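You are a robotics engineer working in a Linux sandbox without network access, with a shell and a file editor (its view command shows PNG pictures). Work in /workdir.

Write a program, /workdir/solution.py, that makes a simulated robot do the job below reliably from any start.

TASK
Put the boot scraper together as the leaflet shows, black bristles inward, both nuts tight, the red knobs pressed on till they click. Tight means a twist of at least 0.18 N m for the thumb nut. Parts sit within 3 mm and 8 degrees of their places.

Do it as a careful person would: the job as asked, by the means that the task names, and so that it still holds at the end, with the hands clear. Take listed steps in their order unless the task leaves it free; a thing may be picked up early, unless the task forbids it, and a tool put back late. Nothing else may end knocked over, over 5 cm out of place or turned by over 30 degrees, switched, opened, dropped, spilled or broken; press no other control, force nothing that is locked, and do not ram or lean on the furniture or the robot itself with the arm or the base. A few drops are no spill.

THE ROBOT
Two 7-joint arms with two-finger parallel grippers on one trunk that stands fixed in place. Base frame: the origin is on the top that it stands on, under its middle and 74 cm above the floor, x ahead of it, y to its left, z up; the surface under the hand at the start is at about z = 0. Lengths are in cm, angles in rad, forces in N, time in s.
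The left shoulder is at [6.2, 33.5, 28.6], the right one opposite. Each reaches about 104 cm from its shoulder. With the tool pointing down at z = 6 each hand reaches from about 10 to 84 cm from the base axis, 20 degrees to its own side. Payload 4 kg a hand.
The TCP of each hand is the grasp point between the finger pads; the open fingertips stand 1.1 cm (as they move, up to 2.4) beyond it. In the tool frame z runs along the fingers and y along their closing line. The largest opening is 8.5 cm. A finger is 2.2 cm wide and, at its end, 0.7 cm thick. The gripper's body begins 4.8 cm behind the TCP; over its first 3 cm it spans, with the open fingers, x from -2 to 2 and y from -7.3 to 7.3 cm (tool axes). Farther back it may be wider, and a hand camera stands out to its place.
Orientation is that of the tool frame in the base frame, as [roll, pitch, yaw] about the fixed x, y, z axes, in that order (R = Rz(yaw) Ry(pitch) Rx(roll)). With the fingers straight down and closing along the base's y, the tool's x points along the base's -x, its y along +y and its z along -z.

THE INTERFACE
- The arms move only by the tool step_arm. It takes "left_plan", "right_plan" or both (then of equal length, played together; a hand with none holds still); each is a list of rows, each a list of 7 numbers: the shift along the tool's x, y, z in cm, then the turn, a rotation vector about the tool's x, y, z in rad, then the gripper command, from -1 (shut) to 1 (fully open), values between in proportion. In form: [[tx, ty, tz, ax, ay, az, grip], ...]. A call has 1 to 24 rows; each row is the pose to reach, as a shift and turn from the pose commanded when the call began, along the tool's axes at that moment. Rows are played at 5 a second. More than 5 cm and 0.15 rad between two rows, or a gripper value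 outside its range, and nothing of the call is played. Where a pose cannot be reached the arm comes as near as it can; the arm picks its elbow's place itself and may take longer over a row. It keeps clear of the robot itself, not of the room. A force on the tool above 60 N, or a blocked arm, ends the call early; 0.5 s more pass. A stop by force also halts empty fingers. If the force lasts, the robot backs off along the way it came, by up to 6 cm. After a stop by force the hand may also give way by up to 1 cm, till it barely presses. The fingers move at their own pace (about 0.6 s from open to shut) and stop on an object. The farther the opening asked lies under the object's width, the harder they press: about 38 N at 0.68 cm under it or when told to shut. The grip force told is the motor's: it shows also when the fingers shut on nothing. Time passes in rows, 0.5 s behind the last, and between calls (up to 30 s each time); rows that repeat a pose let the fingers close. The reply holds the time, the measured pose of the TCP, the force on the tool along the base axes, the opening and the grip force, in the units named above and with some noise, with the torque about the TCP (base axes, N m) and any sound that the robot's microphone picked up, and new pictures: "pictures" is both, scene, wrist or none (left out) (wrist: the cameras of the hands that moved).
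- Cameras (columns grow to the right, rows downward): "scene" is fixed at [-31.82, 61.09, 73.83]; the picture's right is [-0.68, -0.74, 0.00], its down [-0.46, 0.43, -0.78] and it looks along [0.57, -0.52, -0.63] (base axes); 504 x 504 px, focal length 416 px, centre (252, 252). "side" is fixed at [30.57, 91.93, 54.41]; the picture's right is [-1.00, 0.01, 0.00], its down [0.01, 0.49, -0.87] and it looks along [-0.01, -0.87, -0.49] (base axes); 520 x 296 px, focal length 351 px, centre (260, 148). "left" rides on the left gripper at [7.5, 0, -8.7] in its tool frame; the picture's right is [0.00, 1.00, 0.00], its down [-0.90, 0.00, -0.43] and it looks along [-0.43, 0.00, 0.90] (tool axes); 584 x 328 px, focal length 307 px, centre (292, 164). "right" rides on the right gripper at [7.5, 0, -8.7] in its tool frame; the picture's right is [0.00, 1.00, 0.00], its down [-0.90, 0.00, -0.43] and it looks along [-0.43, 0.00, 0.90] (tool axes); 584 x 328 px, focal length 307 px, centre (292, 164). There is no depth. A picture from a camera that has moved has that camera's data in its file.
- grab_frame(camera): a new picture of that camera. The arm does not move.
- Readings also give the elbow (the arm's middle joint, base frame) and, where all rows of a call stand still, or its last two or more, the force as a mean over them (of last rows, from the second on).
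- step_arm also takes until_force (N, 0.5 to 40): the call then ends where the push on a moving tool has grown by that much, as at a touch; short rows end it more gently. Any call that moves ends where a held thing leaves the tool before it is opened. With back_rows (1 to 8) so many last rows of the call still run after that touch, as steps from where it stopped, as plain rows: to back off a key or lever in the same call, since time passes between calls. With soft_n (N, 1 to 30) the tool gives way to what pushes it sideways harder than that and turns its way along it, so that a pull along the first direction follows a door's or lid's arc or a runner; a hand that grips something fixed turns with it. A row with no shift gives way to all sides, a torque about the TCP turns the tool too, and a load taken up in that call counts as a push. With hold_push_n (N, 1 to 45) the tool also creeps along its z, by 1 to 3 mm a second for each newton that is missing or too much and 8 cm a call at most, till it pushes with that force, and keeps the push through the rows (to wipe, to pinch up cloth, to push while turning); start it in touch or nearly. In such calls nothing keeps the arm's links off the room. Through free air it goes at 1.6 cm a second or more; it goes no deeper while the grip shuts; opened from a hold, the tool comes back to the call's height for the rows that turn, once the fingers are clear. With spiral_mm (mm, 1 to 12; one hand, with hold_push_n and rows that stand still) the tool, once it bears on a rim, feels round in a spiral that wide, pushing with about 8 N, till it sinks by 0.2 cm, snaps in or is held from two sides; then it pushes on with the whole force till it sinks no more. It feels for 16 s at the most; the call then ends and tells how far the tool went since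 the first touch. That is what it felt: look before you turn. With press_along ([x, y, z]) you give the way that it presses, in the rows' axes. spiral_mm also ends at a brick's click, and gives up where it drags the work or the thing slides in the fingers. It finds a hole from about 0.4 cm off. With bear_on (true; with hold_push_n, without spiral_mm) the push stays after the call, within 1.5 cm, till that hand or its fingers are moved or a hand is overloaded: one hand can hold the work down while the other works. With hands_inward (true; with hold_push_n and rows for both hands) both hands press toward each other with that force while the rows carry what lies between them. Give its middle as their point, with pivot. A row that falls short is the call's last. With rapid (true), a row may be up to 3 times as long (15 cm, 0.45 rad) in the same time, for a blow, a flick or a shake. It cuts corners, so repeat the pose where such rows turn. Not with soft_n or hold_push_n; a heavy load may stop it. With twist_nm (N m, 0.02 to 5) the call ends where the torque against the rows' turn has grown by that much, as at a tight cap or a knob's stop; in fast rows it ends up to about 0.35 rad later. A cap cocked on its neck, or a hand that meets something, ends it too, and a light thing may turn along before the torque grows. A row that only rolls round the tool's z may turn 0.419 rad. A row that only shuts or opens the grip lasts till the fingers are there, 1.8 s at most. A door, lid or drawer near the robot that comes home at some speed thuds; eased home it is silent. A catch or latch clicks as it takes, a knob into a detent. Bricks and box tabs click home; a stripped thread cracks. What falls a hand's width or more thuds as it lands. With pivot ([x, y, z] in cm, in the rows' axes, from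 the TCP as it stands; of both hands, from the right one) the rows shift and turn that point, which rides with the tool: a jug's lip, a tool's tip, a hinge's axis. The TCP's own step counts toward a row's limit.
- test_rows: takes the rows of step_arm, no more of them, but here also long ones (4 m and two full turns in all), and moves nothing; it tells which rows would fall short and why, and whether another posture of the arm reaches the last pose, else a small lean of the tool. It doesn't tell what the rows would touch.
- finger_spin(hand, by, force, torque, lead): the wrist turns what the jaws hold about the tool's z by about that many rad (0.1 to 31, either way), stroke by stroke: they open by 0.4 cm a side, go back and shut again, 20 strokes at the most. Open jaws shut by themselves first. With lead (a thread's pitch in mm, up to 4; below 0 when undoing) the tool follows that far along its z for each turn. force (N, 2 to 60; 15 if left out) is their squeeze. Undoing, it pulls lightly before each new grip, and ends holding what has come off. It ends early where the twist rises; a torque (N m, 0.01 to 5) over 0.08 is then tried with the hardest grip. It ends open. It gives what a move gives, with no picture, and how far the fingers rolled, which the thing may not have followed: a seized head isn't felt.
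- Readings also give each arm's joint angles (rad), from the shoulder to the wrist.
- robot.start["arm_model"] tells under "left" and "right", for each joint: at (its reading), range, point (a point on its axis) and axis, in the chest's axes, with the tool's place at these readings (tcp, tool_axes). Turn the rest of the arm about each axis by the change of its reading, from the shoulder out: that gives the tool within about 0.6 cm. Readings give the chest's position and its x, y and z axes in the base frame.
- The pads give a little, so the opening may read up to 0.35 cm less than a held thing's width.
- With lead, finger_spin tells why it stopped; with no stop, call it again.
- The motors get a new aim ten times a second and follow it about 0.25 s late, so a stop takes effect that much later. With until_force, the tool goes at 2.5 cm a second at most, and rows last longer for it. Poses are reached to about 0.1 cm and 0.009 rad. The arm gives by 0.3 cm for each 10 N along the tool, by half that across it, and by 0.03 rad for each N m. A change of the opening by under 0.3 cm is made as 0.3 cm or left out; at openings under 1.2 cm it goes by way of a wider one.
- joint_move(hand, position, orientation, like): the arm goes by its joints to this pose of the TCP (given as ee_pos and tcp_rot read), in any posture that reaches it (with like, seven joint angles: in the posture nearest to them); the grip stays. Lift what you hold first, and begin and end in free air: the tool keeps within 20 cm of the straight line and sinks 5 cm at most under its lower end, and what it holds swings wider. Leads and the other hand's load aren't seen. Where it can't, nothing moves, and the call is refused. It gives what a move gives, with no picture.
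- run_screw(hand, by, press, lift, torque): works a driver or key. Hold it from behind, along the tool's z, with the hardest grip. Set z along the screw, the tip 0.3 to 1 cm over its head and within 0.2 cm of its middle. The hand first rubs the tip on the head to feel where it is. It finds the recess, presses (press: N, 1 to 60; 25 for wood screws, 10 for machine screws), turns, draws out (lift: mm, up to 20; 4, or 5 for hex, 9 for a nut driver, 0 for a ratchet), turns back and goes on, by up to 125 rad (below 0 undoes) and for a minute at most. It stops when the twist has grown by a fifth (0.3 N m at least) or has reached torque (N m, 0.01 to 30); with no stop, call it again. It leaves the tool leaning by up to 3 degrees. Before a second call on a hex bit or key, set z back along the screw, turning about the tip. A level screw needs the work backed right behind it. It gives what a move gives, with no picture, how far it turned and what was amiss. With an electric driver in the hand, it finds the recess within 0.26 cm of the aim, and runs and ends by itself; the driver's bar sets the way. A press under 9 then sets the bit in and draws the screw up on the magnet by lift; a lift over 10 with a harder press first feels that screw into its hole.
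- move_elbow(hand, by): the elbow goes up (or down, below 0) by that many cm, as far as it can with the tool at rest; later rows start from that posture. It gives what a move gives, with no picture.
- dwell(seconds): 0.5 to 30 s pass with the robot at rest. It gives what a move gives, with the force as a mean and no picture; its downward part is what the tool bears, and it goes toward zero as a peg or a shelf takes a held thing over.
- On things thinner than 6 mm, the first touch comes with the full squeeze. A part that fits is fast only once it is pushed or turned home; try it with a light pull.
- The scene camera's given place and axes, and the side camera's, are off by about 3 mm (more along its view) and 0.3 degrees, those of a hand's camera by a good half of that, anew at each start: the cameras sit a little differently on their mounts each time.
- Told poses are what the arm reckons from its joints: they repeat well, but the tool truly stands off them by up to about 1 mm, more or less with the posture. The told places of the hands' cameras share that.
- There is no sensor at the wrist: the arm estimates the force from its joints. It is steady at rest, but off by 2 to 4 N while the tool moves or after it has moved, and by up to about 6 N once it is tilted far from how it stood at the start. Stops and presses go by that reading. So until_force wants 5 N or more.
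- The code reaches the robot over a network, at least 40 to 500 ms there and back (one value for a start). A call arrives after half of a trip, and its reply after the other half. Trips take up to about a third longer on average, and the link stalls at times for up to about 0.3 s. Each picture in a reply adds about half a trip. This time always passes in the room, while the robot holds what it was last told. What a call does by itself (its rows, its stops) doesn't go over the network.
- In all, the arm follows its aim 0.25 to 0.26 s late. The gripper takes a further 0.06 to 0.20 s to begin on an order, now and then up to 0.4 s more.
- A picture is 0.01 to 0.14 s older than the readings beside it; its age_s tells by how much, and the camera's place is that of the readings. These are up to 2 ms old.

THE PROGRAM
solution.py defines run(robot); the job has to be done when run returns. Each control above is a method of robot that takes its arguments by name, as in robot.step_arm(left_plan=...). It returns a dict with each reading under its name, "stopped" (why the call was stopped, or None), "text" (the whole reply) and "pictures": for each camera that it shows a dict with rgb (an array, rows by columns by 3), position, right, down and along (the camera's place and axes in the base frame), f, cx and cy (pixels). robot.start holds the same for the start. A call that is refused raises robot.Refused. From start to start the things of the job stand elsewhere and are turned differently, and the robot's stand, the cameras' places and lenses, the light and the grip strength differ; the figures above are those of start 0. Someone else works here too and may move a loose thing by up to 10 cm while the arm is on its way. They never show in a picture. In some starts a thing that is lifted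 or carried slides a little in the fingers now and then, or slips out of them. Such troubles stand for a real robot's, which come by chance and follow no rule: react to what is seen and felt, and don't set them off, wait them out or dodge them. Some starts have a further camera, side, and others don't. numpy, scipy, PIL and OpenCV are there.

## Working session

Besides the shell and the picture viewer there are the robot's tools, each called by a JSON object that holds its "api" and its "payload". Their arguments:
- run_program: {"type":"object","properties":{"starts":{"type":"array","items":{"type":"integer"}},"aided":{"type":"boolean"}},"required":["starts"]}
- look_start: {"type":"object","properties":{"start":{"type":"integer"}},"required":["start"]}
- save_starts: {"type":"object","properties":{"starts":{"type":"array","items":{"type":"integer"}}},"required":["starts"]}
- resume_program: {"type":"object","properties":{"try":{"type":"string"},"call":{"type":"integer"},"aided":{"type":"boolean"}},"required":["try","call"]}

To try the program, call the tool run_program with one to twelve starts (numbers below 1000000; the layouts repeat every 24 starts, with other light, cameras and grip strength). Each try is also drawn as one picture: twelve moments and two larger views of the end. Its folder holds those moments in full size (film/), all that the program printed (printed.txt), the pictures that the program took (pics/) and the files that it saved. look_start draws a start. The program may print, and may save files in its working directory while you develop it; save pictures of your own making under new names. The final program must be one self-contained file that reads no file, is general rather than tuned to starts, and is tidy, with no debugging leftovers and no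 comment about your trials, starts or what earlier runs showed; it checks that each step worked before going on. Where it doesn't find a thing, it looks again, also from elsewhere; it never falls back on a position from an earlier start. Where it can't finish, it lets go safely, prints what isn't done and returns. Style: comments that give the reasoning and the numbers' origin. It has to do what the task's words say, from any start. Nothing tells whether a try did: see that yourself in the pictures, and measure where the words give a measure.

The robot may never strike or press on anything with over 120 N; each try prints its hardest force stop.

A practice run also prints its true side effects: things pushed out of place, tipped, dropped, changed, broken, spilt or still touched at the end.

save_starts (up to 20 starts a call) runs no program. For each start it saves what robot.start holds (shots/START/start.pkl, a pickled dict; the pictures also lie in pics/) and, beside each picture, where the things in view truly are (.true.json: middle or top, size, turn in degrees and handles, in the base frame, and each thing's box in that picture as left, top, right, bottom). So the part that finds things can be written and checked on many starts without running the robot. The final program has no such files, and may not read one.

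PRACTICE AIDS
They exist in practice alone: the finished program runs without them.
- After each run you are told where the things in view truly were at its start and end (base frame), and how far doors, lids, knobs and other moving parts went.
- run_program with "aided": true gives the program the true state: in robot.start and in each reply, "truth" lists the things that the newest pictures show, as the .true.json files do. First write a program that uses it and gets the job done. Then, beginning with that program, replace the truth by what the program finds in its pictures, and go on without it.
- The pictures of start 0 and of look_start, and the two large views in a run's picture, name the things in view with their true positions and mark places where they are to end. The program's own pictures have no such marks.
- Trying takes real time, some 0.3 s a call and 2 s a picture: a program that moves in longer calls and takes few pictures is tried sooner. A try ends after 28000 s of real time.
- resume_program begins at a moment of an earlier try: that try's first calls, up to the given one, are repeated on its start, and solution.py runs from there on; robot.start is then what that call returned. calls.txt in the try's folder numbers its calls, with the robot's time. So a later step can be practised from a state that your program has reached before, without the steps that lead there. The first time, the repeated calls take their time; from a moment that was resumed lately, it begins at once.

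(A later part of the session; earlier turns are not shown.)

```bash
cd /workdir; ls; ls dev dev/src; wc -l dev/src/*; awk 'length>120' dev/src/*.py; cat dev/build.sh; cat dev/mkres.py; ls runs 2>/dev/null | tail -30
```

```text
dev
pics
runs
shots
solution.py
start0
tmp
dev:
build.sh
cases.py
d1.py
d2.py
dimfit.py
drop.py
e1.py
e2.py
e3.py
e30.py
e31.py
e4.py
e5.py
e6.py
e7.py
e8.py
ed.py
fake.py
fit_base.py
fit_parts.py
lib.py
log.py
mkres.py
src
viz.py
xlib.py

dev/src:
00_head.py
10_poses.py
20_shapes.py
30_models.py
40_arms.py
50_vision.py
60_parts.py
70_scene.py
80_planning.py
90_job.py
    23 dev/src/00_head.py
    98 dev/src/10_poses.py
   167 dev/src/20_shapes.py
   111 dev/src/30_models.py
   381 dev/src/40_arms.py
   302 dev/src/50_vision.py
   195 dev/src/60_parts.py
   361 dev/src/70_scene.py
   308 dev/src/80_planning.py
   364 dev/src/90_job.py
  2310 total
#!/bin/bash
cd /workdir; cat dev/src/*.py "$@" > solution.py; python3 -c "import ast;ast.parse(open('solution.py').read())" && wc -l solution.py
"""mkres.py RUN VIEW: writes tmp/x_res.py, which starts the job from the state logged with that view"""
import sys; sys.path.insert(0,'/workdir/dev')
from lib import *
run,n=sys.argv[1],int(sys.argv[2]); P=load(pk(run,n)); M={}
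for f in sorted(glob.glob('/workdir/runs/%s/[0-9]*.pkl'%run)):
    Q=load(f); M[Q['side']]=Q['mount'].tolist()
    if len(M)==2: break
L=lambda a:None if a is None else np.asarray(a).tolist()
S=dict(B=L(P['B']),board=L(P['board']),M=M,parts=[(a,L(p),s,h) for a,p,s,h in P['parts']],hold=L(P['hold']),first=L(P['first']),side=P['side'])
open('/workdir/tmp/x_res.py','w').write('''
_ST=%r
def _init(self,body):
    self.body,self.parts,self.failures,self.phantoms=body,[],[],[]
    self.base,self.board=np.array(_ST['B']),np.array(_ST['board']); _S['body']=body
    for arm in body.arms: arm.mount=np.array(_ST['M'][arm.side]); arm.rest=self.rest_posture(arm); arm.opening=arm.gap
    for name,pose,seat,held in _ST['parts']:
        p=Part([k for k in KINDS if k.name==name][0],np.array(pose)); self.parts.append(p)
        if seat is not None: p.seat=SEATS[seat]; p.is_home=p.kind in (NUT,KNOB)
        if held:
            arm=[a for a in body.arms if a.side==_ST['side']][0]; arm.part=p; arm.hold=np.array(_ST['hold']); arm.first_hold=np.array(_ST['first']); arm.width=arm.gap; arm.opening=0
            try: self.look_in_hand(arm)
            except Setback as e: print(e)
            Job(self).free_hands()
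Scene.__init__=_init
'''%S)
026_start255
026_start256
026_start257
026_start259
026_start260
027_start246
028_start480
028_start481
028_start482
028_start483
028_start484
028_start485
028_start486
028_start487
028_start488
028_start489
028_start490
028_start491
029_start490
029_start492
029_start493
029_start494
029_start495
029_start496
029_start497
029_start498
029_start499
029_start500
029_start501
029_start502
```

```bash
cd /workdir; cat dev/src/90_job.py
```

```text
# ---------------------------------------------------------------- the job

TOUCH = 8.0      # the force reading drifts by up to 6 N, so less would stop the arm in free air
TWIST = 0.3      # N m; the 0.18 that is asked, and 0.12 for the noise of the torque reading
STROKE = 0.6     # the fingers clear the bar's tabs within this angle of its length, either way
NUT_WIDTH = 2.6  # across the flats of its twelve-sided head
NUT_LOOSE = NUT_WIDTH + 0.6  # the opening at which the fingers go round it freely
NUT_GRIP = 0.9   # the fingertips' height over its seat: 0.3 above the soles' wood, 0.7 under its top
KNOB_TOP = 2.09


class Job:
    """The moves that make up the work, and their order."""

    def __init__(self, scene):
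        self.scene, self.body = scene, scene.body

    @contextlib.contextmanager
    def following(self, way):
        """Goes to the start of a way. One that comes to grief isn't planned again."""
        try:
            self.scene.go(way.arm, way.posture)
            if not way.arm.can_slide(way.tool, *way.exit):
                raise NoWay("the %s arm can't reach there" % way.arm.side)
            yield way.arm
        except Setback:
            self.scene.failures.append((way.arm.side, way.tool))
            raise

    # ---- taking and holding

    def last_look(self, arm, part):
        """Checks from above a part that all is still in place, and returns the small
        motion that takes the part from where it was thought to be to where it shows."""
        kind, before, view = part.kind, part.pose, self.scene.view(arm)
        sights = self.scene.sights([view], part.middle, part)
        if sights and self.scene.refresh([view], part):
            prior = belief(before, (0.12, 0.12, 0.05), (0.02, 0.02, 0.03))
            part.pose = kind.outline.fit(before, sights, (0.4, 0.25, 0.15), prior)
            if kind.shows(part.pose, sights):
                return shift(*part.middle - kind.middle(before)) if kind.is_round else part.pose @ inverse(before)
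        raise Setback('something has been moved')

    def take(self, part, grasp, way):
        """Picks a part up."""
        kind = part.kind
        way.arm.open_to(way.opening)
        with self.following(way) as arm:
            seen = self.last_look(arm, part)
            start, tool, *exit_poses = (seen @ pose for pose in (way.start, way.tool, *way.exit))
            if arm.slide(tool @ shift(0, 0, -2.5), until_force=12) or arm.slide(tool, 0.6, until_force=12):
                arm.slide(start)
                raise Setback('the fingers met something on their way to a ' + kind.name)
            arm.open_to(0)
            if not -0.45 < arm.gap - grasp.width < 0.35 or arm.gap < 0.1:
                arm.open_to(way.opening)
                arm.slide(start)
                raise Setback("the fingers didn't shut on the " + kind.name)
            arm.part, arm.width, part.seat = part, arm.gap, None
            arm.hold = arm.first_hold = grasp.squared(kind, inverse(part.pose) @ arm.tool)
            if any(arm.slide(pose, 0.8, until_force=15) for pose in exit_poses):
                arm.slide(tool, 0.8, until_force=TOUCH)
                arm.let_go(way.opening)
                arm.slide(start, 1.0, until_force=20)
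                raise Setback('a %s is caught' % kind.name)
        self.scene.look_in_hand(arm)

    def put_down(self, arm):
        """Lays the held part on a free spot, as near to upright as can be. If it has slid
        so that the fingers would reach the board first, it is let go that much higher."""
        part, planner = arm.part, Planner(self.scene, arm.part)
        drops = (0, 0.3, 1.0, 2.5, 5.0)
        plan = cheapest([(25 * drop, arm, arm.hold, arm.width, drop) for drop in drops], planner.to_board)[1]
        if plan is None:
            raise NoWay('no room to put a %s down' % part.kind.name)
        way, settled = plan
        with self.following(way):
            if not arm.slide(raised(way.tool, 1.0), 1.0, until_force=TOUCH):
                arm.slide(raised(way.tool, -0.25), 0.2, until_force=5)
            arm.let_go(way.opening)
            part.pose = settled
            arm.slide(arm.tool @ shift(0, 0, -5), 0.6, until_force=20)

    def shove(self, part):
        """Pushes a part into the open; tells whether there was a way to."""
        plan = Planner(self.scene, part).shove()
        if plan is None:
            return False
        way, pose = plan
        way.arm.open_to(0)
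        with self.following(way) as arm:
            if not self.scene.refresh([self.scene.view(arm)]):
                raise Setback('something has been moved')
            if arm.slide(way.tool, 0.8, until_force=12):
                arm.slide(way.start)
                raise Setback('the fingers met something beside a ' + part.kind.name)
            pushed, lifted = way.exit
            is_stuck = arm.slide(pushed, 0.5, until_force=12)
            arm.slide(shift(*(lifted - pushed)[:3, 3]) @ arm.tool, 1.0, until_force=15)
            if is_stuck:
                raise Setback("a %s won't slide" % part.kind.name)
        part.pose = pose
        return True

    # ---- fitting

    def tuck_in(self, arm, goal):
        """Leads a sole brush in between the ledges, which leave it 1.2 mm at each end.

        If its far end caught on a ledge, it would just pivot between the pads, unfelt. So the
        near end dips in first, well short of its ledge, and is drawn up to it.
        """
        place, sign = goal @ inverse(arm.hold), np.sign(arm.hold[0, 3])
        end = shift(sign * SOLE_END, 0, 0)
        for back, height, pitch in ((-0.3, 1.3, 4), (-0.3, 0.6, 4), (0.12, 0.6, 4), (0.12, 0.6, 0)):
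            pose = shift(sign * back, 0, height) @ end @ turn(Y, sign * pitch * DEG) @ inverse(end)
            arm.slide(place @ pose @ arm.hold, 0.35, until_force=TOUCH)

    def insert(self, way, seat):
        """Lowers the held part onto its seat, and tells whether it went all the way."""
        arm, part = way.arm, way.arm.part
        # Twice, the second time from just over the guide, one picture shows both part and scraper.
        for height in (0.7, 0.3):
            view = self.scene.look_in_hand(arm)
            target = part.kind.nearest_twin(self.scene.base_in([view], part) @ seat.pose, part.pose)
            goal = raised(target @ arm.hold, seat.proud)
            change = twist_between(way.tool, goal, goal[:3, 3])
            if length(change[:3]) > 0.7 or length(change[3:]) > 6 * DEG:
                return False  # it has slid in the fingers, so the room for them must be checked anew
            arm.slide(raised(goal, seat.entry - seat.proud + height), until_force=12)
        if part.kind is SOLE:
            self.tuck_in(arm, goal)

        def height_left():
            return (arm.tool - goal)[2, 3]

        # The lowest thing that a part could stand on instead is a rib, 0.65 cm over its seat.
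        for _ in range(3):
            down = (-arm.tool[2, :3]).tolist()
            arm.slide(raised(arm.tool, -0.3 - height_left()), 0.35, until_force=TOUCH)
            arm.stay(5, hold_push_n=10, press_along=down)
            if height_left() > 0.4:
                arm.stay(3, hold_push_n=12, press_along=down, spiral_mm=3)
            if height_left() <= 0.4:
                return True
        return False

    def fit(self, arm, seat):
        """Carries the held part to its seat and leaves it there."""
        part, clicks = arm.part, self.body.clicks
        for _ in range(3):
            way = Planner(self.scene, part).to_seat(arm, arm.hold, arm.width, seat)[1]
            if way is None:
                break
            with self.following(way):
                if self.insert(way, seat):
                    arm.let_go(way.opening)
                    arm.slide(raised(arm.tool, 6), 1.0, until_force=20)
                    is_home = part.kind is KNOB and self.body.clicks > clicks
                    if not self.scene.confirm(part, seat, 0 if is_home else seat.proud, [self.scene.view(arm)]):
                        raise Setback("a %s doesn't sit in its place" % part.kind.name)
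                    part.seat, part.is_home = seat, is_home
                    return
                arm.slide(raised(arm.tool, (way.start - arm.tool)[2, 3]), 1.0, until_force=25)
                self.scene.look_in_hand(arm)
        raise Setback("a %s won't go onto its seat" % part.kind.name)

    def way_over(self, part, tips, width, spins=None):
        """The Way down to a seated part, till the fingertips are so high over its seat."""
        hold, planner = Grasp(Y, -Z, tips * Z, width).pose, Planner(self.scene, part)
        way = cheapest([(arm.reluctance(part.middle), arm) for arm in self.body.arms],
                       lambda arm: planner.to_seat(arm, hold, width, part.seat, spins))[1]
        if way is None:
            self.scene.forget_failures()
            raise NoWay('no hand reaches the ' + part.kind.name)
        return way

    def aimed(self, way):
        """The working pose of a way on the scraper, set right by a picture from its start."""
        return self.scene.base_in([self.scene.view(way.arm)]) @ inverse(self.scene.base) @ way.tool

    def measured_stroke(self, arm, tool):
        """A stroke in eight steps, after which the fingers open; returns the twist that the nut bore.

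        Round a tight nut the pads slip, at about 0.01 N m for each newton of grip. That is twice what
        is asked, and spares the thread. They bite only while they climb toward a corner of its head,
        so the three highest readings count. The reading with open fingers is their zero.
        """
        twists = []
        for angle in np.linspace(-STROKE, STROKE, 9)[1:]:
            arm.roll_to(tool @ turn(Z, angle))
            twists.append(arm.twist)
        arm.open_to(NUT_LOOSE)
        return np.mean(sorted(twists)[-3:]) - arm.twist

    def screw_down(self, arm, tool):
        """Turns a nut till it is tight, which takes some six turns or 33 strokes; tells whether it is.

        The stud stands too near the middle brush for the fingers to go round, hence the short
        strokes. Noise may stop one too: after two stops in a row, two measured strokes must agree.
        """
        obstacles, stiff = self.scene.obstacles(arm), 0
        arm.open_to(NUT_LOOSE)
        for count in range(50):
            arm.roll_to(tool @ turn(Z, -STROKE))
            if count % 10 == 1:  # the first stroke's push leaves the hand low, and small errors add up
                arm.slide(tool @ turn(Z, -STROKE))
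            arm.open_to(0)
            if abs(arm.gap - NUT_WIDTH) > 0.4 or not arm.has_elbow_room(obstacles):
                break
            if stiff < 2:
                # The first stroke presses a little, so that the thread takes.
                options = {'twist_nm': TWIST} if count else {'hold_push_n': 6}
                is_stiff = arm.roll_to(tool @ turn(Z, STROKE), **options)
                arm.open_to(NUT_LOOSE)
            else:
                is_stiff = self.measured_stroke(arm, tool) >= TWIST
            stiff = stiff + 1 if is_stiff else 0
            if stiff == 4 or not arm.has_elbow_room(obstacles):
                break
        return stiff == 4

    def tighten(self, part):
        """Screws a nut tight, and sees that it is down on its bar and hasn't jammed above it."""
        way = self.way_over(part, NUT_GRIP, NUT_WIDTH, turn(Z, circle(2)))
        way.arm.open_to(way.opening)
        with self.following(way) as arm:
            tool = self.aimed(way)
            is_tight = not arm.slide(tool, 0.6, until_force=12) and self.screw_down(arm, tool)
            arm.open_to(NUT_LOOSE)
            arm.roll_to(tool)
            arm.slide(raised(tool, 6), 1.0, until_force=20)
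            part.is_home = is_tight and self.scene.confirm(part, part.seat, 0, [self.scene.view(arm)])
            if not part.is_home:
                raise Setback("a nut doesn't get tight")

    def press(self, part):
        """Presses a knob on with the shut fingertips, harder and harder till it clicks."""
        way, clicks = self.way_over(part, KNOB_TOP + 0.8, 0), self.body.clicks
        way.arm.open_to(0)
        with self.following(way) as arm:
            tool = self.aimed(way)
            arm.slide(raised(tool, -1.2), 0.35, until_force=TOUCH)
            for force in (20, 30, 38, 45):
                if self.body.clicks == clicks:
                    arm.stay(8, hold_push_n=force)
            # A push fit may need all of 45 N, and the reading may be 4 N high. The arm gives
            # 0.3 cm per 10 N, so this adds 9 N and stays under the 60 N at which it stops.
            if self.body.clicks == clicks:
                arm.play([[0, 0, 0.27, 0, 0, 0, -1]] * 5)
            arm.slide(raised(tool, 6))
            # A knob that bears all this in silence is home too, if its click came while it was put on.
            part.is_home = self.body.clicks > sum(other.is_home for other in self.scene.parts if other.kind is KNOB)
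            if not part.is_home:
                raise Setback("a knob doesn't click")

    # ---- the order of work

    def move(self, part, seat=None):
        """Takes a part to a seat, or else to a free spot; tells whether it could be grasped for that."""
        planner = Planner(self.scene, part)
        plan = planner.pick(seat) or (not seat and planner.pick(drop=1.0))
        if not plan:
            return False
        grasp, way = plan
        self.take(part, grasp, way)
        if seat:
            self.fit(way.arm, seat)
        else:
            self.put_down(way.arm)
        return True

    def bring(self, seat):
        """One move toward filling a seat: a part goes onto it, or is laid down better, or gets room."""
        scene = self.scene
        # Whatever lies loose on the scraper is in the way, so it goes first. Then the easiest part.
        parts = [part for part in scene.loose(*KINDS) if scene.is_on_plate(part)] or sorted(
            scene.loose(seat.kind), key=lambda part: (scene.failures_near(part), -abs(part.pose[2, 2])))
        for part in parts:
            scene.examine(part)
            if scene.adopt(part) or (part.kind is seat.kind and self.move(part, seat)) or self.move(part):
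                return
        for part in parts:
            if self.shove(part):
                return
            for other in scene.neighbours(part):
                scene.examine(other)
                if self.move(other) or (not other.seat and self.shove(other)):
                    return
        scene.forget_failures()
        raise Setback('no %s can be %s' % (seat.kind.name, 'grasped' if scene.loose(seat.kind) else 'found'))

    def steps_left(self):
        """What is still to do, in the leaflet's order: its name, its seat and the move toward it."""
        steps = []
        for seat in SEATS:
            part = self.scene.part_on(seat)
            if part is None:
                steps.append(('put on a ' + seat.kind.name, seat, functools.partial(self.bring, seat)))
            elif seat.kind is NUT and not part.is_home:
                steps.append(('tighten a thumb nut', seat, functools.partial(self.tighten, part)))
            elif seat.kind is KNOB and not part.is_home:
                steps.append(('press a red knob home', seat, functools.partial(self.press, part)))
        return steps

    def free_hands(self):
        """Puts down what a hand still holds. With no spot in reach, it is lowered onto what lies beneath."""
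        for arm in self.body.arms:
            if not arm.part and arm.gap > arm.opening + 1:  # still shut on a seated part
                arm.open_to(arm.gap + 0.6)
            for _ in range(3):
                with contextlib.suppress(Setback):
                    if arm.part:
                        self.put_down(arm)
            with contextlib.suppress(Slipped):
                if arm.part:
                    tool = arm.tool
                    arm.slide(raised(tool, -tool[2, 3]), 0.5, until_force=TOUCH)
                    arm.let_go(arm.width + 1)
                    arm.slide(tool, 1.0, until_force=20)

    def take_stock(self, kind):
        """Finds everything anew. Parts of the kind at hand are not yet held down, so they are checked too."""
        self.scene.survey()
        for part in [part for part in self.scene.parts if part.seat and part.kind is kind and not part.is_home]:
            heights = (part.seat.proud, part.seat.proud / 2, 0) if kind is NUT else (0,)
            if not any(self.scene.confirm(part, part.seat, height, []) for height in heights):
                part.seat = None
                self.scene.survey()

    def work(self):
        """Works through the steps. It gives up after 25 moves in a row that complete none."""
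        is_known, in_vain = False, 0
        while (steps := self.steps_left()) and in_vain < 25:
            _, seat, step = steps[0]
            try:
                if is_known:
                    step()
                else:
                    self.take_stock(seat.kind)
                    is_known = True
            except Setback as setback:
                print('Setback: %s.' % setback)
                is_known &= isinstance(setback, NoWay) and not any(arm.part for arm in self.body.arms)
                self.free_hands()
            in_vain = in_vain + 1 if self.steps_left()[:1] and self.steps_left()[0][:2] == steps[0][:2] else 0


def run(robot):
    try:
        job = Job(Scene(Body(robot)))
    except Setback as setback:
        print('Nothing is done: %s.' % setback)
        return
    job.work()
    for arm in job.body.arms:
        try:
            job.scene.park(arm)
        except Setback as setback:
            print("The %s arm isn't parked: %s." % (arm.side, setback))
    left = [name for name, _, _ in job.steps_left()]
    print('Not done: %s.' % ', '.join(left) if left else 'The boot scraper is put together.')
```

```bash
cd /workdir; cat dev/src/80_planning.py; cat dev/log.py
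```

```text
# --------------------------------------------------------------- planning

class Grasp:
    """A way to hold a part: the tool's pose in the part's frame, and the width between the pads."""

    def __init__(self, closing, approach, tips, width, cost=0.0):
        self.pose = frame(approach, np.cross(closing, approach), tips) @ shift(0, 0, -fingertip(width))
        self.width, self.cost = width, cost

    def squared(self, kind, hold):
        """A hold as it is once the pads have centred the part and squared it up. Only the
        part's place and pitch between them stay as they were."""
        planned = inverse(self.pose)
        twist = twist_between(planned, kind.nearest_twin(inverse(hold), planned), kind.middle(planned))
        return inverse(twisted(planned, twist * [1, 0, 1, 0, 1, 0], kind.middle(planned)))


def fan(closing, approach, tips, width, cost):
    """Grasps pitched about the closing line, whose pads' corners all reach equally deep."""
    return [Grasp(closing, apply(turn(closing, pitch), approach), tips - approach * PAD_HALF * abs(np.sin(pitch)),
                  width, cost + 4 * pitch ** 2) for pitch in np.array([0, 20, -20, 35, -35, 50, -50]) * DEG]


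def grasps_round(heights, width):
    """Grasps across a round part from all sides, with the tips past its middle: the farther, the safer."""
    return [Grasp(Y, approach, height * Z + depth * approach, width, 4 * (0.7 - depth) + 2 * (height - heights[0]))
            for approach in apply(turn(Y, circle(24)), Z) for height in heights for depth in (0.7, 0.45, 0.25)]


def grasps_by_corner(height, width):
    """Slanted grasps of a part that lies on its head, so low that only a corner of the pads gets at it."""
    return [Grasp(Y, apply(turn(Y, s * pitch), Z), (-s * back, 0, height) + apply(turn(Y, s * pitch), s * PAD_HALF * X),
                  width, 3 + 2 * back)
            for s in SIGNS for pitch in np.array([25, 35, 45]) * DEG for back in (0.1, 0.35)]


# Long parts are best held off their middle, so that the camera sees most of them. A brush is held
# across its wood; one that lies on a flank is held across wood and bristles, or at a pinch by its
# tongue. A bar is held by the edges of a tab, which leaves its holes in view.
GRASPS = {
    SOLE: [grasp for x, cost in ((-3.0, 0), (-1.5, 1.5), (3.0, 3), (-4.8, 3), (4.8, 5))
           for grasp in fan(Y, -Z, (x, 0, 0.65), 3.16, cost) + fan(Y, -Z, (x, 0, 1.05), 3.16, cost + 1.5)
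           + fan(Y, Z, (x, 0, 1.6), 3.16, cost)
           + [g for s in SIGNS for depth in (1.5, 1.0)
              for g in fan(Z, s * Y, (x, s * (depth - 1.58), 2.18), 4.36, cost + 3 - 2 * depth)]]
    + [Grasp(t * Z, s * Y, (x, s * 0.6, 0.475), 0.95, 10) for s in SIGNS for t in SIGNS for x in (-7.45, 7.45)],
    BAR: [grasp for s, t in itertools.product(SIGNS, SIGNS)
          for grasp in fan(t * X, -Z, (s * 4.91, 1.03, 0.7), 4.18, 2 + 2 * t)
          + fan(t * X, unit(Z + Y), (s * 4.91, 1.8, 1.6), 4.18, 1)
          + fan(t * Z, Y, (s * 1.2, 0.5, 0.145), 0.29, 3)],
    SIDE: [grasp for x, cost in ((2.5, 0), (-2.5, 0.7), (4.0, 2), (-4.0, 2.5))
           for grasp in [g for s in SIGNS for g in fan(s * Y, -Z, (s * x, 1.275, -0.3), 5.15, cost)]
           + fan(Z, Y, (x, 0.3, 0), 3.36, cost + 1) + fan(Z, -Y, (x, 0.1, 0), 3.36, cost + 1)],
    NUT: grasps_round([1.09], 2.6) + grasps_by_corner(1.37, 2.6),
    KNOB: grasps_round([0.9, 1.3], 2.56),
}
# How a part may be put down: the axis that it tips about; its ways of lying, as an angle about that
# axis and the number of regrasps still needed from there; and how far off it may be let go and still
# drop into them. That is less than the angle at which its weight passes its edge, 39 degrees for a sole.
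RESTS = {
    SOLE: (X, ((0, 0), (90, 1), (-90, 1)), (0, 15, 25, 30, 34)),
    BAR: (X, ((0, 0),), (0, 15, 30, 40)),
    SIDE: (X, ((0, 0), (180, 0), (90, 1)), (0, 15, 25, 30, 35)),
    NUT: (Y, ((0, 0), (90, 1), (-90, 1)), (0, 10, 15, 20)),
    KNOB: (Y, ((0, 0), (90, 1), (-90, 1)), (0, 15, 30)),
}


class Seat:
    """A part's place, in the scraper's frame. The part meets its guide `entry` above it, and stays
    `proud` of it until it is screwed or pressed home."""

    def __init__(self, kind, pose, entry, proud=0.0):
        self.kind, self.pose, self.entry, self.proud = kind, pose, entry, proud


# In the leaflet's order. Each bar's tabs and each side brush's bristles point inward.
SEATS = ([Seat(SOLE, shift(0, y, PLATE_TOP), LEDGE_TOP - PLATE_TOP) for y in (0, -SOLE_PITCH, SOLE_PITCH)]
         + [Seat(BAR, shift(s * STUD_X, 0, LEDGE_TOP) @ turn(Z, s * np.pi / 2), STUD_TOP - LEDGE_TOP) for s in SIGNS]
         + [Seat(NUT, shift(s * STUD_X, 0, 3.7), STUD_TOP - 3.7, 0.6) for s in SIGNS]
         + [Seat(SIDE, shift(0, s * POST_Y, z + 1.7) @ turn(Z, (1 + s) * np.pi / 2), TIP_TOP - z)
            for z in (PEDESTAL_TOP, PEDESTAL_TOP + 3.4) for s in SIGNS]
         + [Seat(KNOB, shift(0, s * POST_Y, POST_TOP), TIP_TOP - POST_TOP, 0.12) for s in SIGNS])
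HOVER, STANDOFF = 2.2, 7.0  # a held part waits so high over its guide, an empty hand so far before a part


def slant(tools):
    return angle_between(tools[..., :3, 2], -Z)


def crowding(gap):
    """The cost of working with so little room; positions are good to about a millimetre."""
    return np.inf if gap < 0.12 else 16 * max(0.6 - gap, 0) ** 2


def cheapest(candidates, complete, patience=150):
    """The least total cost and its result. Each candidate comes with the cost known
    beforehand; `complete` gives the rest, which takes longer, and the result."""
    best, best_result = np.inf, None
    for count, (cost, *candidate) in enumerate(sorted(candidates, key=lambda entry: entry[0])):
        if cost >= best or (count >= patience and best_result is not None):
            break
        more, result = complete(*candidate)
        if cost + more < best:
            best, best_result = cost + more, result
    return best, best_result


class Way:
    """Straight moves of the tool: it starts from `posture`, works at `tool` with the
    fingers `opening` apart when they are open, and leaves along `track`."""

    def __init__(self, arm, posture, track, opening):
        self.arm, self.posture, self.opening = arm, posture, opening
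        self.start, self.tool, *self.exit = track


class Planner:
    """Finds the grasps and ways for one part, in the scene as it is now."""

    def __init__(self, scene, part):
        self.scene, self.part, self.kind = scene, part, part.kind
        self.obstacles = {arm: scene.obstacles(arm, part) + SELF_GUARD for arm in scene.body.arms}
        self.spins = turn(Z, circle(24)) if self.kind.is_round else self.kind.twins

    def room(self, obstacles, tool, hold, width, back):
        """The gap round the gripper, shut on the part and as it comes or leaves open
        along `back`, and the opening that makes this gap widest."""
        points, radii = gripper_balls(round(width, 1))
        shut = obstacles.clearance(apply(tool, points), radii, 1.0)
        if shut < 0.12:
            return shut, width
        obstacles = obstacles + self.kind.shape.at(tool @ inverse(hold))
        tools = np.array([shift(*back * part) for part in (0, 0.12, 0.3, 0.6, 1)]) @ tool
        best = -np.inf, width
        for opening in width + np.array([1.4, 0.9, 0.6]):
            if best[0] < (opening - width) / 2:
                points, radii = gripper_balls(round(opening, 1))
                best = max(best, (obstacles.clearance(apply(tools, points), radii, 1.0), opening))
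        return min(shut, best[0]), best[1]

    def reaches(self, arm, tracks):
        """For each track of tool poses that the arm can follow: the least cost, the track's
        number, and its postures, the best family first."""
        options, costs = postures(arm.side, tracks.reshape(-1, 4, 4))
        options = options.reshape(tracks.shape[:2] + options.shape[1:])
        costs = (costs.reshape(options.shape[:3]).max(1) + 0.3 * effort(arm.posture, options[:, 0])
                 + 4 * np.abs(np.diff(options, axis=1)).max((1, 3)) ** 2)
        return [(cost.min(), k, options[k][:, cost.argsort()[:np.isfinite(cost).sum()]])
                for k, cost in enumerate(costs) if np.isfinite(cost.min())]

    def free_posture(self, arm, track, families):
        """The posture from which the links stay clear along a track that hasn't failed before, or None."""
        if any(side == arm.side and np.allclose(track[1], tool, atol=0.45) for side, tool in self.scene.failures):
            return None
        return next((path[0] for path in np.swapaxes(families, 0, 1)[:8]
                     if arm.link_clearance(path, self.obstacles[arm], SWAY) >= ROOM), None)

    def way(self, arm, track, families, hold, width, back):
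        """The cost for lack of room, and the Way along a track if there is one."""
        gap, opening = self.room(self.obstacles[arm], track[1], hold, width, back)
        posture = self.free_posture(arm, track, families) if np.isfinite(crowding(gap)) else None
        return (np.inf, None) if posture is None else (crowding(gap), Way(arm, posture, track, opening))

    def to_seat(self, arm, hold, width, seat, spins=None):
        """The cost and the Way of bringing the part straight down onto a seat."""
        tools = self.scene.base @ seat.pose @ (self.spins if spins is None else spins) @ hold
        tools, rise = tools[slant(tools) < 25 * DEG], seat.entry + HOVER
        if not len(tools):
            return np.inf, None
        tracks = np.stack([raised(tools, rise), tools], 1)
        return cheapest([(cost + 14 * slant(tools[k]) ** 2, k, families)
                         for cost, k, families in self.reaches(arm, tracks)],
                        lambda k, families: self.way(arm, tracks[k], families, hold, width, rise * Z), 4)

    def releases(self, hold, width, drop=0.0):
        """How the part could be let go so high over a bare board: cost, pose then, and pose once it has settled."""
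        axis, rests, leans = RESTS[self.kind]
        found, floor = [], box(PLANK, 60, 60, (-9, 0))
        for (angle, regrasps), lean in itertools.product(rests, {s * lean for s in SIGNS for lean in leans}):
            poses = turn(axis, np.array([angle + lean, angle]) * DEG) @ shift(*-self.kind.outline.middle)
            pose, settled = (raised(pose, height - apply(pose, self.kind.points)[:, 2].min())
                             for pose, height in zip(poses, (drop, 0)))
            tool = pose @ hold
            if slant(tool) < 68 * DEG:
                gap = self.room(floor, tool, hold, width, -4 * tool[:3, 2])[0]
                found.append((20 * regrasps + 12 * (lean * DEG) ** 2 + 4 * slant(tool) ** 2 + crowding(gap),
                              pose, settled))
        return sorted((entry for entry in found if np.isfinite(entry[0])), key=lambda entry: entry[0])

    def spots(self):
        """Places and headings on the board or the table where the part would lie free, with their costs."""
        board, found = self.scene.board, []
        others = self.scene.things(self.part) + (BOARD[1:] + STATION).at(board) + MAST + COLUMNS
        half, breadth = self.kind.outline.radius - 1.5, np.ptp(self.kind.points[:, 1]) / 2
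        for x, y, heading in itertools.product(np.arange(-27, 28, 3), np.arange(-42, 43, 3), circle(12)):
            spot = shift(x, y, 0) @ turn(Z, heading)
            spine = apply(spot, np.outer(spaced(-half, half, 2), X))
            past_edge = np.max(np.abs(spine[:, :2]) - (BOARD_X, BOARD_Y), 1)
            if past_edge.max() < -breadth - 1 or past_edge.min() > breadth + 2.5:
                level = BOARD_TOP if past_edge.max() < 0 else 0
                gap = others.clearance(apply(board, spine + (level + 0.5) * Z), breadth, 7)
                if gap > 2.3:
                    found.append((0.15 * (7 - gap) ** 2 + 0.03 * np.hypot(x, y) + (0 if level else 1.5),
                                  board @ raised(spot, level)))
        return sorted(found, key=lambda entry: entry[0])[:300]

    def to_board(self, arm, hold, width, drop=0.0):
        """The cost of putting the part down on the board, with the Way and the pose it will settle in."""
        def place(pose, settled):
            tools = np.array([spot for _, spot in self.spots]) @ pose @ hold
            tracks = np.stack([raised(tools, 4), tools, tools @ shift(0, 0, -5)], 1)

            def check(k, families):
                cost, way = self.way(arm, tracks[k], families, hold, width, -5 * tools[k, :3, 2])
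                return cost, (way, self.spots[k][1] @ settled)

            return cheapest([(cost + self.spots[k][0], k, families)
                             for cost, k, families in self.reaches(arm, tracks)], check, 12)

        return cheapest(self.releases(hold, width, drop), place, 1) if self.spots else (np.inf, None)

    def pick(self, seat=None, drop=0.0):
        """The best grasp and the Way to it, for going on to a seat or else to the board; or None."""
        pose = self.part.pose
        if self.kind.is_round:  # with its y level, a round part on its side can be taken from above
            pose = frame(pose[:3, 2], Z, pose[:3, 3])
        # The part first rises off any peg or post, then leaves the way that the hand came.
        cloud = apply(pose, self.kind.points)
        guides = (BASE.at(self.scene.base) + BOARD.at(self.scene.board)).near(cloud, 0.1).bounds()[1][:, 2]
        rise = max([1.0, *(guides - cloud[:, 2].min() + 0.6)])
        candidates = []
        for grasp in GRASPS[self.kind]:
            tools = pose @ self.spins @ grasp.pose
            tools = tools[(slant(tools) < 56 * DEG) & (np.abs(tools[:, 2, 1]) < 0.7)]
            if seat:
                onward = 0 if slant(grasp.pose) < 25 * DEG or slant(grasp.pose @ HALF_Y) < 25 * DEG else np.inf
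            else:
                onward = len(tools) and min([np.inf] + [r[0] for r in self.releases(grasp.pose, grasp.width, drop)])
            if len(tools) and np.isfinite(onward):
                backed = tools @ shift(0, 0, -STANDOFF)
                tracks = np.stack([backed, tools, raised(tools, rise), raised(backed, rise)], 1)
                candidates += [(cost + grasp.cost + onward + 4 * slant(tools[k]) ** 2 + arm.reluctance(pose[:3, 3]),
                                arm, grasp, onward, tracks[k], families)
                               for arm in self.scene.body.arms for cost, k, families in self.reaches(arm, tracks)]

        @functools.lru_cache(None)
        def going_on(arm, grasp):
            if seat:
                return self.to_seat(arm, grasp.pose, grasp.width, seat)[0]
            return self.to_board(arm, grasp.pose, grasp.width, drop)[0]

        def complete(arm, grasp, onward, track, families):
            cost, way = self.way(arm, track, families, grasp.pose, grasp.width, -STANDOFF * track[1, :3, 2])
            return (cost + going_on(arm, grasp) - onward, (grasp, way)) if way else (np.inf, None)

        return cheapest(candidates, complete, 60)[1]

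    def shove(self):
        """The Way to push the part into the open with shut fingers, and its pose then; or None."""
        pose, middle = self.part.pose, self.part.middle
        cloud = apply(pose, self.kind.points)
        floor = cloud[:, 2].min()
        others = (self.scene.fixtures() + self.scene.things(self.part)).near(cloud, 12)
        body = cloud[cloud[:, 2] > floor + 0.4]
        walls = others[others.bounds()[1][:, 2] > floor + 0.4]

        def gaps(push):
            return walls.distances(body + push).min(0, initial=3)

        candidates, hold = [], Grasp(Y, -Z, (0, 0, 0), 0).pose
        for heading in levelled(pose) @ turn(Z, circle(12 if self.kind.is_round else 4)):
            along = heading[:3, 0]
            behind = np.max((middle - cloud) @ along)
            push = along * max(3.5, 0.9 * behind)
            x, y, _ = apply(inverse(self.scene.board), middle + push)
            is_free = min(gaps(push * part).min() for part in (0.25, 0.5, 0.75, 1)) > min(0, gaps(0).min()) - 0.3
            # It should gain room, or at least get away from the scraper.
            away = np.diff(length([middle, middle + push] - self.scene.base[:3, 3]))[0]
            gain = gaps(push).mean() - gaps(0).mean() + 0.05 * away * self.scene.is_on_plate(self.part)
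            if is_free and gain > 0.03 and all(low < v < high for v, (low, high) in zip((x, y), NEAR_BOARD)):
                # The fingers push 0.5 cm over the floor, from 0.8 cm behind the part. The hand
                # is upright, or leans back or aside.
                tips = frame(Z, along, (*(middle - along * (behind + PAD_HALF + 0.8))[:2], floor + 0.5))
                leans = [np.eye(4)] + [raised(turn(axis, angle), PAD_HALF * np.sin(angle))
                                       for axis in (-Y, X, -X) for angle in (20 * DEG, 35 * DEG)]
                tools = (tips @ np.array(leans)[:, None] @ turn(Z, circle(4)) @ hold).reshape(-1, 4, 4)
                ends = shift(*push + 0.8 * along) @ tools
                lifted = raised(shift(*-along / 2) @ ends, 6)
                tracks = np.stack([tools @ shift(0, 0, -STANDOFF), tools, ends, lifted], 1)
                candidates += [(cost - 20 * gain + arm.reluctance(middle) + 8 * slant(tools[k]),
                                arm, tracks[k], families, push)
                               for arm in self.scene.body.arms for cost, k, families in self.reaches(arm, tracks)]

        def complete(arm, track, families, push):
            points, radii = gripper_balls(0)
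            obstacles = self.obstacles[arm]
            gap = min((obstacles + self.part.shape).clearance(apply(along_line(*track[:2], 5), points), radii),
                      obstacles.clearance(apply(along_line(*track[1:3], 8), points), radii))
            posture = self.free_posture(arm, track, families)
            if posture is None:
                return np.inf, None
            return crowding(gap), (Way(arm, posture, track, 0), shift(*push) @ pose)

        return cheapest(candidates, complete)[1]


# ======== development logging ========
import pickle as _pk, time as _tm, traceback as _tb, os as _os
from PIL import Image as _Im
np.set_printoptions(precision=2,suppress=True,linewidth=200)
_L=open('log.txt','w'); _S={'n':0,'tag':'','body':None,'truth':[],'t0':_tm.time()}
_TK={'sole brush':(0,0,2.2),'clamp bar':(0,.45,1.5),'side brush':(0,1.3,0),'thumb nut':(0,0,.8),'red knob':(0,0,1.05)}
def log(*a):
    t=_S['body'].reply['time'] if _S['body'] else 0
    print('%6.1f'%t,*a,file=_L,flush=True)
def _cmp(kind,pose):
    T=[t for t in _S['truth'] if t['name']==kind.name]
    if not T: return ''
    c=apply(pose,_TK[kind.name]); t=min(T,key=lambda t:length(c-t['centre']))
    return 'err %s tilt %.0f/%d'%(c-t['centre'],angle_between(pose[:3,2],Z)/DEG,t['tilt'])
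_call=Body.call
def _c(self,name,**k):
    _S['body']=self
    try: r=_call(self,name,**k)
    except NoWay as e:
        log('   REFUSED',name,str(e)[:200]); raise
    side=k.get('hand') or ('left' if 'left_plan' in k else 'right'); arm=[a for a in self.arms if a.side==side][0]
    extra=[l for l in r['text'].split('\n') if not l.startswith(('left_','right_','chest','time')) and 'joints allow' not in l and l.strip()]
    opts={a:b for a,b in k.items() if a in('until_force','hold_push_n','spiral_mm','twist_nm')}
    if name=='joint_move': opts={'dq':round(float(np.abs(np.array(k['like'])-arm.posture).max()),2)}
    log('     ',name[:5],side[0],len(k.get(side+'_plan',[])),opts,arm.tool[:3,3],'F',np.array(r[side+'_ft_force']),'Mz',r[side+'_moment'][2],'gap %.2f'%arm.gap,'el',forward(arm.side,arm.posture)[0].round(),' | '.join(e[:170] for e in extra))
    return r
Body.call=_c
_cs=Arm.can_slide
def _can(self,*g):
    r=_cs(self,*g)
    if not r: log('   TEST',self.body.robot.test_rows(**{self.side+'_plan':self.rows(g)})['text'][:400])
    return r
Arm.can_slide=_can
def _view(self,arm):
    r=self.body.robot.grab_frame(camera=arm.side); P=r['pictures'][arm.side]; _S['truth']=r.get('truth') or []
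    _S['n']+=1; name='%03d_%s'%(_S['n'],_S['tag'])
    _pk.dump({**P,'side':arm.side,'truth':r.get('truth'),'B':self.base,'board':self.board,'mount':arm.mount,'hold':arm.hold if arm.part else None,'first':arm.first_hold,
              'parts':[(p.kind.name,p.pose,SEATS.index(p.seat) if p.seat else None,p is arm.part) for p in self.parts],
              'read':{k:v for k,v in self.body.reply.items() if k not in('pictures','truth','arm_model')}},open(name+'.pkl','wb'))
    log('    view',name)
    return View(P,self.fixtures()+arm.shape()+arm.other.shape(),arm.mount)
Scene.view=_view
def _wrap(cls,name,before=None,after=None):
    f=getattr(cls,name)
    def g(self,*a,**k):
        old=_S['tag']; _S['tag']=name; t0=_tm.process_time()
        if before: log(name,before(self,*a))
        try:
            r=f(self,*a,**k)
            if after: log('  ',name,'->',after(self,r,*a),'cpu %.1f'%(_tm.process_time()-t0))
            return r
        except Setback as e:
            log('  ',name,'SETBACK',e); raise
        finally: _S['tag']=old
    setattr(cls,name,g)
def _pb(sc,p): return '%s at %s tilt %.0f'%(p.kind.name,apply(inverse(sc.base),p.middle).round(1),angle_between(p.pose[:3,2],Z)/DEG)
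_wrap(Scene,'survey',lambda s:'',lambda s,r:'base %s missing %s'%(s.base[:3,3],[s.missing(k) for k in KINDS]))
_wrap(Scene,'examine',lambda s,p:_pb(s,p),lambda s,r,p:_pb(s,p)+' '+_cmp(p.kind,p.pose))
_wrap(Scene,'base_in',None,lambda s,r,*a:'%s'%(twist_between(s.base,r,s.base[:3,3])*[1,1,1,57,57,57]))
_wrap(Job,'take',lambda s,p,g,w:'%s %s slant %.0f open +%.1f hold %s'%(p.kind.name,w.arm.side,slant(w.tool)/DEG,w.opening-g.width,g.pose[:3,3]))
_lih=Scene.look_in_hand
def _l(self,arm):
    old=arm.part.pose; tag=_S['tag']; _S['tag']='hand'
    try: v=_lih(self,arm)
    finally: _S['tag']=tag
    t=twist_between(old,arm.part.pose,arm.part.kind.middle(old)); R=arm.tool[:3,:3]
    log('   in hand moved',t[:3]@R,t[3:]@R/DEG,_cmp(arm.part.kind,arm.part.pose)); return v
Scene.look_in_hand=_l
_wrap(Job,'put_down',lambda s,a:'',lambda s,r,a:'')
_wrap(Job,'insert',lambda s,w,seat:'seat %d %s slant %.0f open +%.1f'%(SEATS.index(seat),w.arm.side,slant(w.tool)/DEG,w.opening-w.arm.width),lambda s,r,w,seat:'%s off %s'%(r,(w.arm.tool-w.tool)[:3,3]))
_wrap(Scene,'confirm',None,lambda s,r,p,*a:'%s %s %s'%(r,p.kind.name,_cmp(p.kind,p.pose)))
_wrap(Scene,'adopt'); _wrap(Job,'tuck_in',lambda s,*a:''); _wrap(Job,'fit'); _wrap(Job,'take_stock')
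_wrap(Job,'tighten',lambda s,p:'',lambda s,r,p:''); _wrap(Job,'press',lambda s,p:'',lambda s,r,p:'')
_wrap(Job,'measured_stroke',None,lambda s,r,*a:'%.2f'%r); _wrap(Job,'shove',lambda s,p:_pb(s.scene,p),lambda s,r,p:r); _wrap(Job,'move',None,None)
_print=print
def print(*a,**k):
    if 'file' not in k:
        log('PRINT',*a); _S['setbacks']=_S.get('setbacks',0)+1
    _print(*a,**k)
    if 'file' not in k and _S['setbacks']==25: raise RuntimeError('too many setbacks')
_run=run
def run(robot):
    try: _run(robot)
    except Exception: log(_tb.format_exc()); print(_tb.format_exc()[-1500:])
    print('sim %.0f real %.0f'%(_S['body'].reply['time'],_tm.time()-_S['t0']))
```

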